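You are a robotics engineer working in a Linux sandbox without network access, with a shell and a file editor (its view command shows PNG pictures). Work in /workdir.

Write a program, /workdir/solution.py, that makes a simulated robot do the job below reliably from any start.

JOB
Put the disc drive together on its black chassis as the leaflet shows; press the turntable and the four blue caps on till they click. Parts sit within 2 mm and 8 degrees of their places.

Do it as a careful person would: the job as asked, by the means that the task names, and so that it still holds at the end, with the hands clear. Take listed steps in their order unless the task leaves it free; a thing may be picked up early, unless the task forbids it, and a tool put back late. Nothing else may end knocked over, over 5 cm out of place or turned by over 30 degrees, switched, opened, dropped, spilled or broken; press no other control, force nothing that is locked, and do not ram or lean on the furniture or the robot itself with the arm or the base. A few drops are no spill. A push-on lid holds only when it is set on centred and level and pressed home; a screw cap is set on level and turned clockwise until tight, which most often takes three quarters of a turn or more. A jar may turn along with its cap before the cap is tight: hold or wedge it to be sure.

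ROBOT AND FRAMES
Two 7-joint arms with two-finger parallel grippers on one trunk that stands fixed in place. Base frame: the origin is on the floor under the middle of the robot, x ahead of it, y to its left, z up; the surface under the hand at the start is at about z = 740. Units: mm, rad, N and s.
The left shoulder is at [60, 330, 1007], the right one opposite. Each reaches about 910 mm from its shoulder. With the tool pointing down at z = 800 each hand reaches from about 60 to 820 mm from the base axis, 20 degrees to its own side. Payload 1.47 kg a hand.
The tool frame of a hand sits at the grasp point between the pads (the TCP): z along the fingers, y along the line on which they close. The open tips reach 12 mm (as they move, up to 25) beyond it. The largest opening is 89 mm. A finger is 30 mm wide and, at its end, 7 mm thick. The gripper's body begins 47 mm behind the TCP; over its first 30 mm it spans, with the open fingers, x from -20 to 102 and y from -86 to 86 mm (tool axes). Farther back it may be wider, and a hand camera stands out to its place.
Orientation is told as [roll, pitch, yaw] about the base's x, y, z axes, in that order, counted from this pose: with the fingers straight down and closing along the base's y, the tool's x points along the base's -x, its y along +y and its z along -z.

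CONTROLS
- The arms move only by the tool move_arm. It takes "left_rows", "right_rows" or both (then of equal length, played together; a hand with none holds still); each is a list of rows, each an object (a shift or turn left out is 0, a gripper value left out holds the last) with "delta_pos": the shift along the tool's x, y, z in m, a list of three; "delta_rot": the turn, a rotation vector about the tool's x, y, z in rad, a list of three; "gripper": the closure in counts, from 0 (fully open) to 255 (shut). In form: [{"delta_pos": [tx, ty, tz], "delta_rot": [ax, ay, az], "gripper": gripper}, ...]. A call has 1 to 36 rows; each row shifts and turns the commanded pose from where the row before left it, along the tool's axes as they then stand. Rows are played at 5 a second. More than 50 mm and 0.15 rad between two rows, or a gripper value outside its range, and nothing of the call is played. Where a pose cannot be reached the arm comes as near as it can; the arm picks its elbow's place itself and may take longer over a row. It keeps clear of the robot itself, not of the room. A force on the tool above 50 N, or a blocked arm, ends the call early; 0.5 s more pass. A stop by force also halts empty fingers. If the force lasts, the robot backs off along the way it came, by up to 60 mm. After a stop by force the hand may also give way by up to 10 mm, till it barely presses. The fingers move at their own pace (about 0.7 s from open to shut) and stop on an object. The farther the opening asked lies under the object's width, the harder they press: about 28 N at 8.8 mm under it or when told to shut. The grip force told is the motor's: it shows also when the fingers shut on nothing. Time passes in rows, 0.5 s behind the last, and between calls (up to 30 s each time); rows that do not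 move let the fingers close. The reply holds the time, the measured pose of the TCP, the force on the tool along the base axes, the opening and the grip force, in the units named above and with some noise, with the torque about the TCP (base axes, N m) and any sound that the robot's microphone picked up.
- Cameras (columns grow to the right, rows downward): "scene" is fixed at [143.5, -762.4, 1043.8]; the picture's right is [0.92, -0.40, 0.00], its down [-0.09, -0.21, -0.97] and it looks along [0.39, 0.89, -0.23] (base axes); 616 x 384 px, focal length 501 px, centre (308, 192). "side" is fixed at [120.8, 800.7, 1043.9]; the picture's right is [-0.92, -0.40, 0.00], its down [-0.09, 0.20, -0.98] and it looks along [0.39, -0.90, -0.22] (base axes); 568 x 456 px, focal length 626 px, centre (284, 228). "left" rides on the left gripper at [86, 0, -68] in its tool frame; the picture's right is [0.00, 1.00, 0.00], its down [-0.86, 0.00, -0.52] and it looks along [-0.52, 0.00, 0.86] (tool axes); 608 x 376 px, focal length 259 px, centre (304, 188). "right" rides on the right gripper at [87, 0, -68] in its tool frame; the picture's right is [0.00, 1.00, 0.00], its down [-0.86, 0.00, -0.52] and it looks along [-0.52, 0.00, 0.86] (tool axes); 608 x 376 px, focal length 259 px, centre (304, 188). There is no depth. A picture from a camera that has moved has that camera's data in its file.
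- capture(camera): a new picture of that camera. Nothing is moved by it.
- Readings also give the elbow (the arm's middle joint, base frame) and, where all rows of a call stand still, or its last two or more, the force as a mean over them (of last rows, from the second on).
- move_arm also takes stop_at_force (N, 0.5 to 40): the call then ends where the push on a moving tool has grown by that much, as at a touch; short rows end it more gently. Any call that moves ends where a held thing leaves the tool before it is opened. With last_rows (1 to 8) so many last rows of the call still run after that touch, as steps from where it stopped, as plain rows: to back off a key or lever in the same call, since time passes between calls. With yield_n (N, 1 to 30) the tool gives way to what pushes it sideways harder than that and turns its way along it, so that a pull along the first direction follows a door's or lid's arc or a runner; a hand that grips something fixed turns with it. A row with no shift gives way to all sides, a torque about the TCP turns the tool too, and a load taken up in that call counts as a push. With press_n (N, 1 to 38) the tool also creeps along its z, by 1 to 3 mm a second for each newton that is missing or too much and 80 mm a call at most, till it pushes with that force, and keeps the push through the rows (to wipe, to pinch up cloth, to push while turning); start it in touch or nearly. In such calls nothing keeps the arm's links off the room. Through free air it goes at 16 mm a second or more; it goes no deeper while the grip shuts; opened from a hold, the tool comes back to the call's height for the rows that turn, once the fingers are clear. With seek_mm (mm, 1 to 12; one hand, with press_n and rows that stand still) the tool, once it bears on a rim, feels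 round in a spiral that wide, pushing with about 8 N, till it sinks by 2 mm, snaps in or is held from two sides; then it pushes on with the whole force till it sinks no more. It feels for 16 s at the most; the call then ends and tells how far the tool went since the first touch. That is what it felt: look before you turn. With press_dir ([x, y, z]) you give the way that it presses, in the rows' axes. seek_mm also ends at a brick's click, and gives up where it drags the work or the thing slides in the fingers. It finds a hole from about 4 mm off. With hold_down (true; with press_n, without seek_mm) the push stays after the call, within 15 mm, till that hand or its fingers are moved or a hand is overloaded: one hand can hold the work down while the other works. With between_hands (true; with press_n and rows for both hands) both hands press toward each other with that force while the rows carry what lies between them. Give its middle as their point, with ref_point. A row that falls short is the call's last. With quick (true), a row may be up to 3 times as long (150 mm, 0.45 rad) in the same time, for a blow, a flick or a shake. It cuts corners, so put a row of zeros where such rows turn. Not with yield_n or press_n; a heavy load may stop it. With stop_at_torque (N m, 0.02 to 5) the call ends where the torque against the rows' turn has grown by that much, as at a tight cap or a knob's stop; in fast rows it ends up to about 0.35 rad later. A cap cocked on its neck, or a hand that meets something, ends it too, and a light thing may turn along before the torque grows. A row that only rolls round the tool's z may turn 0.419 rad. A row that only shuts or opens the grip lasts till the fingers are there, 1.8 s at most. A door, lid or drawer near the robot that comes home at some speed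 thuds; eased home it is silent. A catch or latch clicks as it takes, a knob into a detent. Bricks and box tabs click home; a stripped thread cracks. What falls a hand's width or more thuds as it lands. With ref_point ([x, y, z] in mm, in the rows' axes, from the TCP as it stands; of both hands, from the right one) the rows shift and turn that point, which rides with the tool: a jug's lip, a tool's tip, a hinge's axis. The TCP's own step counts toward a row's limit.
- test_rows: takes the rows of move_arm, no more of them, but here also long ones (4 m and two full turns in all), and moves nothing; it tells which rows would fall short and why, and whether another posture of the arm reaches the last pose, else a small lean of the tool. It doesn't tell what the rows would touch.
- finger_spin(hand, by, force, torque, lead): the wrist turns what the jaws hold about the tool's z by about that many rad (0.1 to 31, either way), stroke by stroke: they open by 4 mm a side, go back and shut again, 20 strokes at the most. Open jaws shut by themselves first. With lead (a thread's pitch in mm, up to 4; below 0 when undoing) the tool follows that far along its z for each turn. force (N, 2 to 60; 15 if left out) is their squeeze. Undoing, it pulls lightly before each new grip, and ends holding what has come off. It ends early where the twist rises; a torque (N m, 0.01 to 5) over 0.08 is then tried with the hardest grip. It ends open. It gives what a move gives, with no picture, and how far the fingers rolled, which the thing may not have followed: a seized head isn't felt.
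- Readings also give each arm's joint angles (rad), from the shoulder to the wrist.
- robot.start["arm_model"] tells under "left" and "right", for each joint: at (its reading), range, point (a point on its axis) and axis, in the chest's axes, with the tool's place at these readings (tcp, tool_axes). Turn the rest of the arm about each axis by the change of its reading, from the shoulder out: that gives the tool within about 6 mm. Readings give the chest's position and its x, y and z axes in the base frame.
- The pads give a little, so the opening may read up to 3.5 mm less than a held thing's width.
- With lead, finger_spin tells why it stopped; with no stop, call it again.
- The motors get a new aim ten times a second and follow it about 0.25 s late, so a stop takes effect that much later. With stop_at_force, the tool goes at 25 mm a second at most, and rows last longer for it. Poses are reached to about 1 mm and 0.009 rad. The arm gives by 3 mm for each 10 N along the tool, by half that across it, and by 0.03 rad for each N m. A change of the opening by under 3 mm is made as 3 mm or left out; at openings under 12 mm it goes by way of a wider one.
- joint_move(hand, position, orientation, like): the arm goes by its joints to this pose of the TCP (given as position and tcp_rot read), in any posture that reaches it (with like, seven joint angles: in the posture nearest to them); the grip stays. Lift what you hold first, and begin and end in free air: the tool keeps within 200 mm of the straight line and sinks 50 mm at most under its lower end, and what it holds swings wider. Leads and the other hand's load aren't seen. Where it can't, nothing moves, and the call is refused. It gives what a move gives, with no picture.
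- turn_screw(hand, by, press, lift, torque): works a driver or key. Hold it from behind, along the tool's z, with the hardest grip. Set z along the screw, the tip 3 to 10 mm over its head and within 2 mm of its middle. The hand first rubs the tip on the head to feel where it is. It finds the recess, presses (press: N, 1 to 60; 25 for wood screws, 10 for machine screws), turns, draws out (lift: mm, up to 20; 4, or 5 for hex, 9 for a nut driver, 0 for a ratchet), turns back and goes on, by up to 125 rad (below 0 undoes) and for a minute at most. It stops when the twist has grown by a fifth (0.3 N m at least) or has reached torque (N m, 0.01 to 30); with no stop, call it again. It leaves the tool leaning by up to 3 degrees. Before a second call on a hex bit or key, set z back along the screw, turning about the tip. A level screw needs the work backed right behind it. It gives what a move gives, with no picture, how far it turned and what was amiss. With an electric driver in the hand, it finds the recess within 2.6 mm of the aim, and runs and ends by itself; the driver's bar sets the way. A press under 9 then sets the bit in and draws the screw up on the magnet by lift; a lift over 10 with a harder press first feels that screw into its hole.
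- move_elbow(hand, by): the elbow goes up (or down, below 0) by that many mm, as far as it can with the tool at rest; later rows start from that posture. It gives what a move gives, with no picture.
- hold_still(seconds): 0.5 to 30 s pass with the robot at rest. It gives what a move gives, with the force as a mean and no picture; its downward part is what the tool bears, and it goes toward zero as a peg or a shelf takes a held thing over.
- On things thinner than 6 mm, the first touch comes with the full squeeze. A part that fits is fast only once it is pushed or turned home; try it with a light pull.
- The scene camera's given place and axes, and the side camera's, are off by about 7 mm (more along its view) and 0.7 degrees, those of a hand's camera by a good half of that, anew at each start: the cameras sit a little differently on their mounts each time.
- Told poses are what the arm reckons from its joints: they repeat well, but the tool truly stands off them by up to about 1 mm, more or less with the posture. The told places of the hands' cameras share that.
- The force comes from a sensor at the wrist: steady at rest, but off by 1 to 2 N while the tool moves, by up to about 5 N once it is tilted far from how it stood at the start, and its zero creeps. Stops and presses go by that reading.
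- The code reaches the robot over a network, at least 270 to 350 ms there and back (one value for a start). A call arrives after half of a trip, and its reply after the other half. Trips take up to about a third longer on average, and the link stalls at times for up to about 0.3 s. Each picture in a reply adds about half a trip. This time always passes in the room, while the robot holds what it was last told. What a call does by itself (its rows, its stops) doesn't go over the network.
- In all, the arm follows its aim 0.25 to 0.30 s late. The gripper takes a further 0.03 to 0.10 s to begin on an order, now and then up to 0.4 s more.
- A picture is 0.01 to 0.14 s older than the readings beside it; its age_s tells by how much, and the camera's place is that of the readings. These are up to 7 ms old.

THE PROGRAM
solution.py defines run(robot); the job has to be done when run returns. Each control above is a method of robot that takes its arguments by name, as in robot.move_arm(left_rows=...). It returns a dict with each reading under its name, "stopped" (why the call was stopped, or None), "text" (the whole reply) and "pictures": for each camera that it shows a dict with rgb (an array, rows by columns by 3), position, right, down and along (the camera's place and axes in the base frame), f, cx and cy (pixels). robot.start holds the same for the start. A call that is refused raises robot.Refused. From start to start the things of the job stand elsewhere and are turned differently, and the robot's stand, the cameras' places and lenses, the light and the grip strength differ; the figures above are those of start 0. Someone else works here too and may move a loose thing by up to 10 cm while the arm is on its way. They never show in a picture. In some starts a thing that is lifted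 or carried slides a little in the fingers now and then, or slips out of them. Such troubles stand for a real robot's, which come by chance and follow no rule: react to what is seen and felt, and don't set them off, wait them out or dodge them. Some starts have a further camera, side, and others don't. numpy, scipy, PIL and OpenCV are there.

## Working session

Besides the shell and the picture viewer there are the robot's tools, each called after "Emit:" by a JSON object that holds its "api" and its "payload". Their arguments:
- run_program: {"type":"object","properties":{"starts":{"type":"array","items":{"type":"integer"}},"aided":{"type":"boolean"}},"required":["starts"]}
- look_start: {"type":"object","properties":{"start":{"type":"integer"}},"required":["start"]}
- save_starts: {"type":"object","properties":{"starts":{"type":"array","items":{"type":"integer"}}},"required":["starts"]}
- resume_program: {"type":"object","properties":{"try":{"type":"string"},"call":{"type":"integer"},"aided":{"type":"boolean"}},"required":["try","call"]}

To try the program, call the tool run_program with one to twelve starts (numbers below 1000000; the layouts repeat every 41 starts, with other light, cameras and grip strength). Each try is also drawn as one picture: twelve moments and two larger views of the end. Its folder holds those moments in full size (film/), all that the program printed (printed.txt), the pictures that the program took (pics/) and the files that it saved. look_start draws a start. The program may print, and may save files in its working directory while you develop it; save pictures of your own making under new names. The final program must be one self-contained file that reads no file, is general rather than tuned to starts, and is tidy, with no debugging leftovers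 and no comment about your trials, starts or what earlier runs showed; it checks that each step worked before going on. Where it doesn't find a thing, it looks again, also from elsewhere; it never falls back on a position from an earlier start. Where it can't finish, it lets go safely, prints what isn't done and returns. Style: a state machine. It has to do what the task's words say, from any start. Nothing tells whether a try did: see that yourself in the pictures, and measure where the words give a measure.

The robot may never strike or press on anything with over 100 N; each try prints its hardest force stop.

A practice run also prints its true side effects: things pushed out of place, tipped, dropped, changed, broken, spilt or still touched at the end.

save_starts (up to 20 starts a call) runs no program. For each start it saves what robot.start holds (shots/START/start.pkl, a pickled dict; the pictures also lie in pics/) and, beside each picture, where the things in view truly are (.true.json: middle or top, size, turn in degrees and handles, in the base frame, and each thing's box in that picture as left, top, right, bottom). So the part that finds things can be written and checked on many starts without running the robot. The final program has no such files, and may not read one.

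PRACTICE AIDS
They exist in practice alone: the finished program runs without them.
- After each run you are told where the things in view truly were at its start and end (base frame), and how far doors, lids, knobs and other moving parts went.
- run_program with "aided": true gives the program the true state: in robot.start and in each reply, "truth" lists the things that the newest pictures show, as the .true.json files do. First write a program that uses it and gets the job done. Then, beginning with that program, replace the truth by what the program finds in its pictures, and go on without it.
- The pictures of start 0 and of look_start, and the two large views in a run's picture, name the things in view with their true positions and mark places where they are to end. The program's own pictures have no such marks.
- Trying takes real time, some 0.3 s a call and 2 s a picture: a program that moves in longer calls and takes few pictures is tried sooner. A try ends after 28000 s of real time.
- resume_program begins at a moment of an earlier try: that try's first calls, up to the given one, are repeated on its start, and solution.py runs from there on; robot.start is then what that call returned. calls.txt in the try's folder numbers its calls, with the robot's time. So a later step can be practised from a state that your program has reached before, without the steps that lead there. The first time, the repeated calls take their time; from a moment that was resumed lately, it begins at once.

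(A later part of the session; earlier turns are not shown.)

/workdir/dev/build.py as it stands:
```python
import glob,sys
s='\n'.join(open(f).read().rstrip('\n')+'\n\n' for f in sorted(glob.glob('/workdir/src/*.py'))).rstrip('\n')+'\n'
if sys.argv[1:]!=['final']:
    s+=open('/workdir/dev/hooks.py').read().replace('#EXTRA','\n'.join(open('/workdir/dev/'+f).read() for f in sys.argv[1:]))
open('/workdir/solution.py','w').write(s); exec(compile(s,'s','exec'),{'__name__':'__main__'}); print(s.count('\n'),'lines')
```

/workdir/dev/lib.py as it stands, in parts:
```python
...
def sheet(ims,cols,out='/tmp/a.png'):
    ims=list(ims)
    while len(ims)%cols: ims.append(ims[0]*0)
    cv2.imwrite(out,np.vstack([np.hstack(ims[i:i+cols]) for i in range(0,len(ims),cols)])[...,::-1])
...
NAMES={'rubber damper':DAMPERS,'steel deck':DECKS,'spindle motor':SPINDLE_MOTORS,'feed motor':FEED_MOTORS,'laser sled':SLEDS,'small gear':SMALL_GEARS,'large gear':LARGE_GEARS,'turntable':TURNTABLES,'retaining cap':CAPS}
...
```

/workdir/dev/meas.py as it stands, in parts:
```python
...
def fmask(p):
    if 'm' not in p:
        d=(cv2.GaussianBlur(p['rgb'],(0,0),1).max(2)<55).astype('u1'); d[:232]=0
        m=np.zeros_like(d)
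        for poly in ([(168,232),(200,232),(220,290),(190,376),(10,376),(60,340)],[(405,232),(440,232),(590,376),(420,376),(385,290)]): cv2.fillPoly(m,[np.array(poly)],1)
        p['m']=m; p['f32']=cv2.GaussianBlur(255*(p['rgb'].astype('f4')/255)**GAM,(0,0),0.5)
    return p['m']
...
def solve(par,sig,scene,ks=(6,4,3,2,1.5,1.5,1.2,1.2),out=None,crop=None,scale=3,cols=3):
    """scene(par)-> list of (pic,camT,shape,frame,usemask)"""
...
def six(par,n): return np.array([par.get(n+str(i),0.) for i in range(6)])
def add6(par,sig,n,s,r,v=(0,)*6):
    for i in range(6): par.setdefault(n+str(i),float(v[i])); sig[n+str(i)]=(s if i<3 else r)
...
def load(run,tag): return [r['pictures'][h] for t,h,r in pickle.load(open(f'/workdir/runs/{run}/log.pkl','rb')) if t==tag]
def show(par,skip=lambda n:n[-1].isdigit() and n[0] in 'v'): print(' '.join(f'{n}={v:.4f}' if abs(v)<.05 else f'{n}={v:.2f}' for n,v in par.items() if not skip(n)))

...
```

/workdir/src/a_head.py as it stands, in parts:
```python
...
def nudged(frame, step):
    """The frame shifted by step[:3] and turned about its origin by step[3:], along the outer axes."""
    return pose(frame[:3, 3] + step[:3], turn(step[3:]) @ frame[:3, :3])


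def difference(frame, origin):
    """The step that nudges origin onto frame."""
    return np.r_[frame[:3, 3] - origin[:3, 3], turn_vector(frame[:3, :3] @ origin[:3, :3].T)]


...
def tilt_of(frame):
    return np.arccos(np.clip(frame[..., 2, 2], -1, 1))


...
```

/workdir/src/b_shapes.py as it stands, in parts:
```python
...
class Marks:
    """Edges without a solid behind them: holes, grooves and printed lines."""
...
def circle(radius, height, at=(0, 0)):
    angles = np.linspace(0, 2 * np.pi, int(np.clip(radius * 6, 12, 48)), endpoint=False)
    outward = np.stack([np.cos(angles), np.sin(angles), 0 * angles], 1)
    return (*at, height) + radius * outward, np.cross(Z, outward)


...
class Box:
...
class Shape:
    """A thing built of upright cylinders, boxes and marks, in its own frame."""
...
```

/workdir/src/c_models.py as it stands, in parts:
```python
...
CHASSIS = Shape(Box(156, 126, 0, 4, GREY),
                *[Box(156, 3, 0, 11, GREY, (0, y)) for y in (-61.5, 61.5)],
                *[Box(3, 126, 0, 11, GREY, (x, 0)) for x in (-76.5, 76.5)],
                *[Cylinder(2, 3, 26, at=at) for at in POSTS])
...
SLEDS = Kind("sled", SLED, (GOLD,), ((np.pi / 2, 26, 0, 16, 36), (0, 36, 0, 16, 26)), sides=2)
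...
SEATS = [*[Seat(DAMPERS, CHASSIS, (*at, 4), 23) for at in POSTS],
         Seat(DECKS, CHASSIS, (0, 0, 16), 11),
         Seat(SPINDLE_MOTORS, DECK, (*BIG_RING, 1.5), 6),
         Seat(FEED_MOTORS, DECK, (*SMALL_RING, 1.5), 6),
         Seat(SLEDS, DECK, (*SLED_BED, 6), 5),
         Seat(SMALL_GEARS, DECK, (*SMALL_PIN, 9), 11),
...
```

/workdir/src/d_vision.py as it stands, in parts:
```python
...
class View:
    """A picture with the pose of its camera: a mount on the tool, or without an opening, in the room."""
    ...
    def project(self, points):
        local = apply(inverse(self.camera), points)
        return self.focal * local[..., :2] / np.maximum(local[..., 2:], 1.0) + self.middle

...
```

View /workdir/runs/008_start7/film.png

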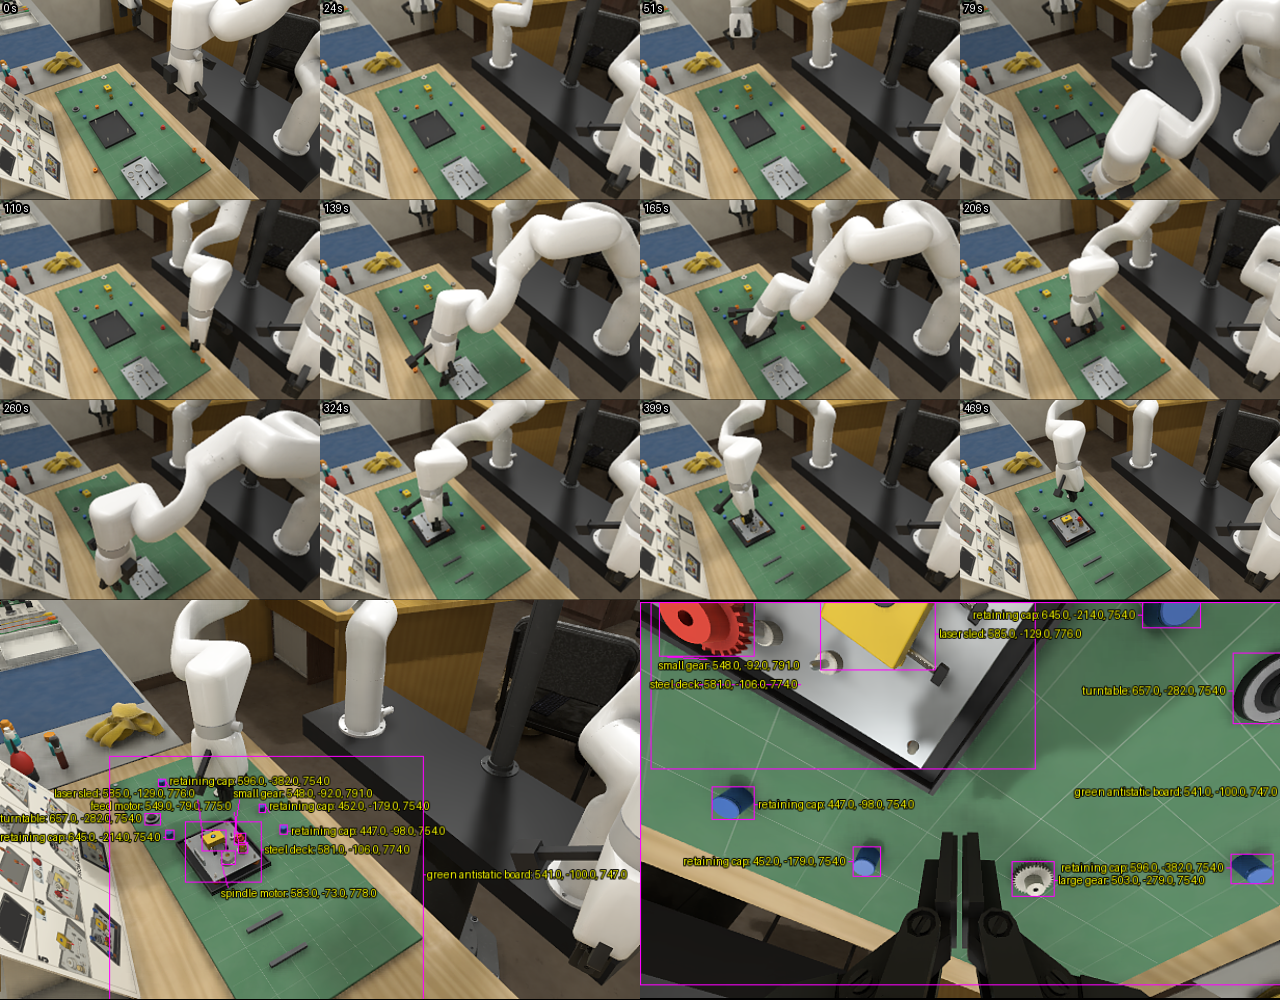

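```bash
cd /workdir
cat >> dev/lib.py <<'E'
def log_of(run): return pickle.load(open(f'/workdir/runs/{run}/log.pkl','rb'))
def pic_of(e): return {**e['pic'],'rgb':cv2.imdecode(e['pic']['rgb'],1)}
def view_of(e): return View(pic_of(e),e['balance'],e['tool'],e['mount'],e['opening'])
E
grep -E "height|stop_at_force': 8|hand d" runs/008_start23/printed.txt | cut -c1-130 | head -24
cd dev; cat > a1.py <<'E'
from lib import *
L=log_of('008_start7')
for i,e in enumerate(L[:56]):
    if i>5: print(i,e['state'][:4],e['arm'][0],difference(e['tool'],e['aim'])*[1,1,1,1e3,1e3,1e3],end=' |' if i%2==0 else '\n')
ims=[]
for i,e in enumerate(L):
    if e['state'] in('pick','insert') and i in(22,23,24,43,44,45,57,58,59,64,65,66,74,75,76,81,82,83): 
        im=cv2.resize(pic_of(e)['rgb'][130:290,224:384],(300,300),interpolation=cv2.INTER_CUBIC); cv2.putText(im,str(i),(3,14),0,.5,(255,0,255)); ims.append(im)
sheet(ims,6)
E
python a1.py
```

```text
    hand d [-0.2   1.09  0.01 -0.1   0.21  0.  ] e0.35 p0.70 true-est [ 0.31 -1.09  0.65] 0
    hand d [ 0.07 -1.39  0.01  0.17 -0.18 -0.  ] e0.37 p0.66 true-est [-0.28  0.89  0.37] 1
    mv l t120 {'stop_at_force': 8} miss [-0.74 -0.28 26.29] F [ 0.4 -0.3  0.3] w 11.6 stopped in row 3 (left hand): the force on t
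  height [-0.74 -0.28 23.29] planned 0
    hand d [-0.19  0.34  0.   -0.07  0.32  0.  ] e0.44 p0.39 true-est [0.41 0.02 0.52] 0
    hand d [0.13 1.24 0.01 0.09 0.24 0.  ] e0.45 p0.10 true-est [ 0.07 -1.07  0.08] 0
    mv l t156 {'stop_at_force': 8} miss [-0.65  0.05  3.7 ] F [ 0.7 -0.4 -0.1] w 13.9 stopped in row 11 (left hand): the force on 
  height [-0.65  0.05  0.7 ] planned 0
    hand d [ 0.23 -0.73  0.01  0.01  0.05  0.  ] e0.28 p0.22 true-est [-0.01  0.62  0.68] 0
    hand d [-0.02 -0.06  0.01 -0.02  0.14  0.  ] e0.34 p0.40 true-est [0.35 1.17 0.27] 0
    mv l t190 {'stop_at_force': 8} miss [0.45 0.19 3.5 ] F [-2.2  1.   6.7] w 14.5  
  height [0.45 0.19 0.5 ] planned 0
    hand d [-0.17  0.97 -0.   -0.04 -0.3  -0.  ] e0.49 p0.74 true-est [ 0.09 -1.7   0.5 ] 1
    hand d [ 0.2  -1.38  0.    0.1   0.05  0.  ] e0.32 p0.69 true-est [-0.14 -0.36  0.29] 0
    mv l t226 {'stop_at_force': 8} miss [0.23 0.49 3.28] F [-0.4  1.9  5.6] w 14.5  
  height [0.23 0.49 0.28] planned 0
    hand d [ 0.13  0.35 -0.01  0.04 -0.01  0.06] e0.64 p0.90 true-est [ 0.01 -0.17 -0.12] 0
    hand d [ 0.23 -0.29  0.1   0.41  0.04  0.05] e0.57 p0.77 true-est [0.04 0.05 0.99] 0
    mv l t270 {'stop_at_force': 8} miss [0.97 0.68 2.92] F [-0.4  0.7  2.8] w 4.1  
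  height [ 0.97  0.68 -0.08] planned 0
    hand d [-0.26  0.24  0.01 -0.15  1.62  0.  ] e0.60 p-0.43 true-est [ 0.8  -0.24  0.02] 0
    hand d [ 0.13 -0.03 -0.01  0.07  0.72 -0.01] e0.65 p-0.82 true-est [0.94 0.54 0.31] 2
    mv r t308 {'stop_at_force': 8} miss [0.59 0.97 3.53] F [0.5 0.  1.1] w 23.5 stopped in row 5 (right hand): the force on the to
  height [0.59 0.97 0.53] planned 0
6 surv r [-0.08  0.58 -1.23  1.52  1.23 -4.72] |7 surv r [-0.52  0.3  -1.05  0.48 -2.06  1.25]
8 surv r [-0.49  0.41 -0.98  1.39  1.37  1.06] |9 surv r [-0.43  0.56 -1.2   1.15  1.63 -0.84]
10 surv r [-0.59  0.95 -1.07  0.16  0.74 -0.65] |11 surv r [-0.42  0.16 -1.75  1.44  2.02  0.2 ]
12 surv l [-0.88 -0.05 -0.35  3.27  0.35 -1.64] |13 surv l [-0.47  0.4   0.07  0.25  3.44 -3.21]
14 surv l [-0.15  0.25 -0.11  4.09 -3.46 -3.  ] |15 surv l [ 0.07  0.14 -0.39 -0.95 -2.29 -1.57]
16 surv l [-0.87  0.23 -0.31 -1.38  0.54 -2.53] |17 surv l [-1.16  0.24 -0.53  4.91 -2.02  0.36]
18 exam l [-0.83  0.31 -0.32  3.06  1.16 -6.18] |19 exam l [-0.57  0.32 -0.58  2.94  1.42 -6.46]
20 exam l [-0.15  0.26 -0.25  2.33  1.22 -6.3 ] |21 pick r [-1.26  0.58 -1.89  2.47  0.55  0.33]
22 pick r [-0.7   0.36 -1.69  2.05 -0.05  0.22] |23 inse r [-0.35 -0.12 -1.56 -2.37  2.02  0.12]
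24 inse r [-0.1  -0.7  -0.6   0.78 -1.19 -0.3 ] |25 exam l [-1.5   0.17 -1.48  3.8  -1.02 -0.13]
26 exam l [-1.13  0.31 -1.05  3.45 -0.32 -0.59] |27 exam l [-1.56 -0.21 -1.81  2.97 -0.54 -0.53]
28 pick l [-1.14  0.36 -1.64  1.77  3.51  0.89] |29 pick l [-1.57 -0.09 -0.75 -1.18  0.14  0.41]
30 inse l [-0.69  0.07 -1.25  6.44  3.29  0.22] |31 inse l [-1.21 -0.56 -1.28  6.26  0.71  2.44]
32 exam r [-0.15 -0.42  0.58  1.64 -3.55 -2.15] |33 exam r [-0.82 -0.22 -0.27  1.99 -3.78 -2.5 ]
34 exam r [-0.23 -0.16 -0.64  1.92 -3.38 -2.39] |35 pick r [-0.32 -0.3  -0.44  3.17 -3.53 -2.44]
36 pick r [ 0.23 -0.33 -0.52 -0.15 -0.97 -3.69] |37 inse r [ 0.04 -0.37 -0.34  0.84 -0.49 -3.75]
38 inse r [ 0.2  -0.3  -0.2   1.3  -1.85 -0.3 ] |39 exam l [-1.16  0.27 -0.95  0.07  2.67 -0.31]
40 exam l [-0.4   0.34 -0.88  0.57  2.45 -0.05] |41 exam l [-0.57  0.01 -1.12  0.33  2.75 -0.32]
42 pick l [-0.09  0.42 -1.13  3.08 -0.09  0.82] |43 pick l [-0.72 -0.02 -0.54  1.89 -1.13  0.52]
44 inse l [ 1.05  0.78 -1.84  5.64  3.99  5.32] |45 inse l [ 0.3  -0.5   0.8   0.89 -0.39 -0.61]
46 exam l [-0.9  -0.41 -0.04  0.59  0.39 -1.12] |47 exam l [-1.07 -0.47 -0.69  1.11  0.1  -1.17]
48 exam l [-0.84 -0.12 -0.61  0.85  0.13 -1.39] |49 pick l [-0.95 -0.08 -0.7  -4.69 -0.03  7.28]
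50 pick l [-0.86 -0.69 -0.47  0.49 -0.97 -0.56] |51 inse l [-0.16 -0.75  0.23 -5.95 -2.11 -0.98]
52 inse l [-0.8   0.6  -0.3   1.85 -0.25 -0.43] |53 exam r [-0.34 -0.71 -1.37 -2.7  -2.58  2.58]
54 exam r [ 1.16 -0.72 -1.02 -0.02 -1.89  2.27] |55 exam r [ 0.08 -0.11 -1.19  1.74 -1.14  2.16]
```

View /tmp/a.png

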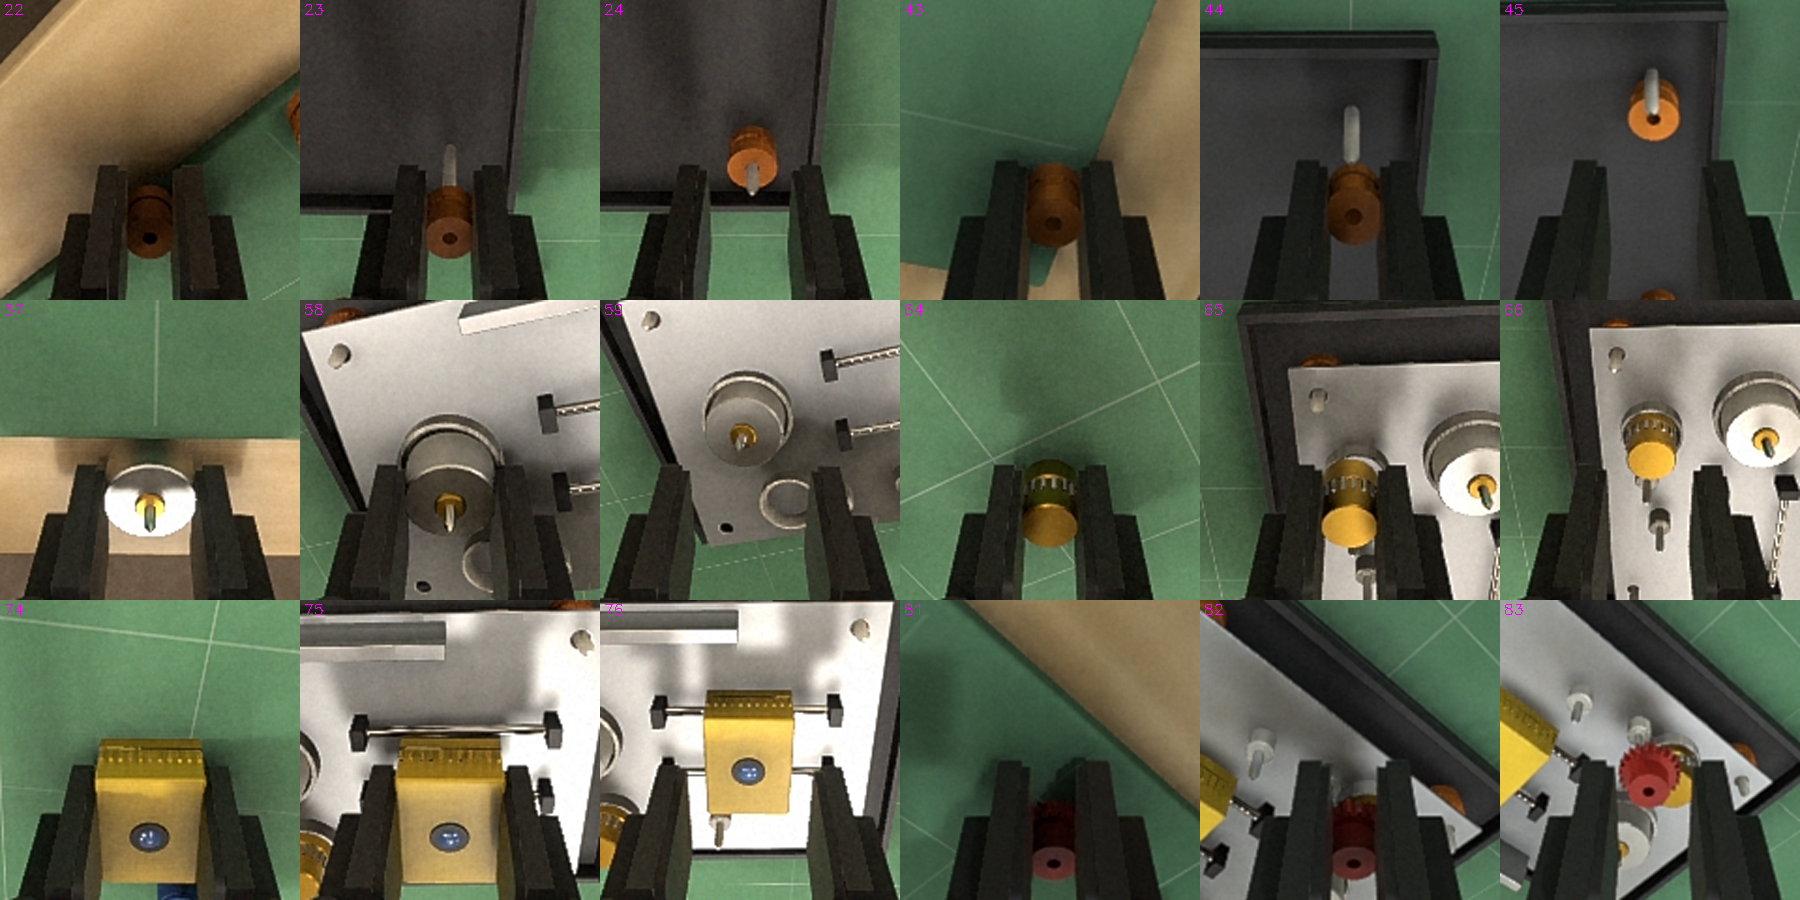

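```bash
cd /workdir/dev && cat > a2.py <<'E'
from lib import *
ims=[]
for run,idx in(('008_start7',(18,21,25,28,39,42,70,71,72,73,60,63)),('008_start23',(18,19,21,67,68,70))):
    L=log_of(run)
    for i in idx:
        e=L[i]; v=view_of(e); k=SEATS[e['seat']].kind; T=[t for t in e['truth'] if NAMES.get(t['name']) is k]
        c=min((np.array(t['centre']) for t in T),key=lambda c:np.linalg.norm(c-e['thing'][:3,3])); x,y=np.int32(v.project(c)); r=50 if k is SLEDS else 25
        im=cv2.copyMakeBorder(pic_of(e)['rgb'],60,60,60,60,0)[y+60-r:y+60+r,x+60-r:x+60+r]
        im=cv2.resize(im,(300,300),interpolation=cv2.INTER_CUBIC); cv2.putText(im,str(i),(3,14),0,.5,(255,0,255)); ims.append(im)
sheet(ims,6)
E
python a2.py
```

```text
(no output)
```

View /tmp/a.png

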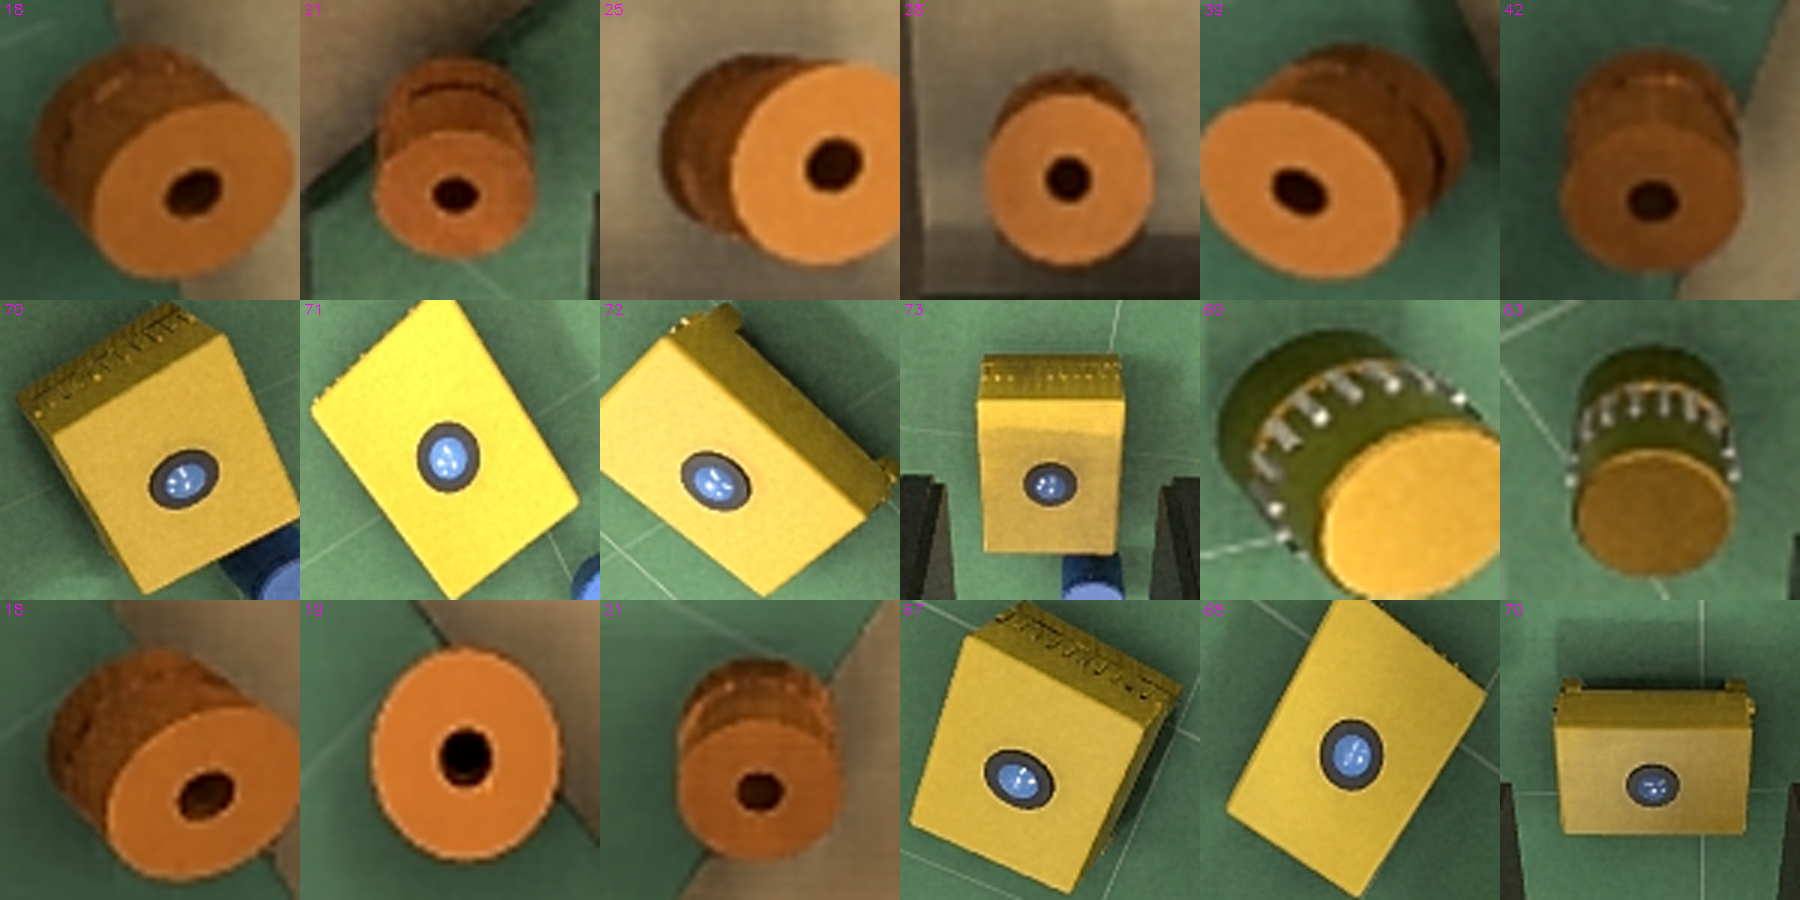

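```bash
cd /workdir/dev && cat > a3.py <<'E'
import lib,sys
from meas import *
from types import SimpleNamespace as NS
C=Cylinder
MODELS={
'damper':(dict(r=7.5,h=12,f=3,f2=9,w=6.3,ho=2.2),lambda p:Shape(C(p.r,0,p.f),C(p.w,1,11),C(p.r,p.f2,p.h),Marks(circle(p.ho,p.h)))),
'sled':(dict(a=26,b=36,z0=5,h=17,s=3,lr=4.8,li=3,lz=17.2),lambda p:Shape(Box(p.a,p.b,p.z0,p.h),*[Box(p.a,p.s,0,p.z0+.3,at=(0,k*(p.b-p.s)/2)) for k in(-1,1)],Marks(circle(p.lr,p.lz),circle(p.li,p.lz)))),
'feed motor':(dict(r=8,b=8.5,r2=7.6,h=19),lambda p:Shape(C(p.r,0,p.b),C(p.r2,p.b-.5,p.h))),
'spindle motor':(dict(r=12,h=14.3,br=4,bh=16,sr=1.4,st=24.5),lambda p:Shape(C(p.r,0,p.h),C(p.br,13,p.bh),C(p.sr,14,p.st))),
'small gear':(dict(r=8.7,h=5,hr=5.5,t=13,ho=1.6),lambda p:Shape(C(p.r,0,p.h),C(p.hr,4,p.t),Marks(circle(p.ho,p.t)))),
'large gear':(dict(r=12.2,h=5,hr=6,t=13,ho=1.6),lambda p:Shape(C(p.r,0,p.h),C(p.hr,4,p.t),Marks(circle(p.ho,p.t)))),
'turntable':(dict(r=15,h=5.8,hr=7.5,t=11.7,ri=10.5),lambda p:Shape(C(p.r,0,p.h),C(p.hr,4,p.t),Marks(circle(p.ri,p.h)))),
'cap':(dict(r=7,h=13,g=10.5),lambda p:Shape(C(p.r,0,p.h),Marks(circle(p.r,p.g))))}
Ls=[lib.log_of(r) for r in sys.argv[1].split(',')]
for name in sys.argv[2:]:
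    par,mk=MODELS[name]; par=dict(par); sig={k:.7 for k in par}; G=[]
    for L in Ls:
        for i,e in enumerate(L):
            if e['state']=='pick' and L[i-1]['state']=='examine' and lib.SEATS[e['seat']].kind.name==name and lib.tilt_of(e['thing'])<.03:
                F=e['thing'].copy(); F[2,3]=748 if F[2,3]>745 else 740; n=f'v{len(G)}p'; V=[]
                for x in L[i-3:i+1]:
                    if x['arm']==L[i-1]['arm']:
                        T=x['tool']@x['mount']; p=lib.pic_of(x); fmask(p); p['m'][:]=0; V.append((p,T)); add6(par,sig,f'{n}{len(V)}_',.1,1e-4)
                G.append((F,n,V)); add6(par,sig,n,1,1e-5); sig[n+'2']=.4; sig[n+'5']=.02 if name=='sled' else 0
    def scene(p):
        sh=mk(NS(**p)); return [(v,nudged(T,six(p,f'{n}{j+1}_')),sh,nudged(F,six(p,n)),0) for F,n,V in G for j,(v,T) in enumerate(V)]
    par=solve(par,sig,scene,ks=(3,2,1.5,1.2,1.2),out='/tmp/a.png',crop=(300,300),cols=6,scale=4); print(name,len(G),end=' '); show(par); print('  dz',[round(float(par[n+'2']),2) for _,n,_ in G])
E
python a3.py 008_start7,008_start23 damper 'feed motor' 'spindle motor' 'small gear' 'large gear' sled
```

```text
n 4332 mad 0.149
damper 8 r=7.53 h=11.89 f=0.11 f2=7.71 w=5.85 ho=2.06
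  dz [1.27, 1.7, 0.83, 1.03, 0.43, 0.55, 0.58, 0.57]
n 863 mad 0.218
feed motor 2 r=7.89 b=7.16 r2=7.57 h=18.28
  dz [0.78, 1.08]
n 949 mad 0.224
spindle motor 2 r=11.57 h=15.39 br=4.06 bh=16.49 sr=1.42 st=23.22
  dz [0.04, 0.23]
n 450 mad 0.216
small gear 1 r=8.63 h=4.34 hr=6.07 t=14.42 ho=1.60
  dz [0.09]
n 481 mad 0.141
large gear 1 r=12.25 h=5.18 hr=6.05 t=13.24 ho=1.63
  dz [0.64]
n 1439 mad 0.185
sled 2 a=25.76 b=35.85 z0=4.65 h=16.85 s=3.90 lr=5.01 li=2.80 lz=17.88
  dz [0.42, 0.74]
```

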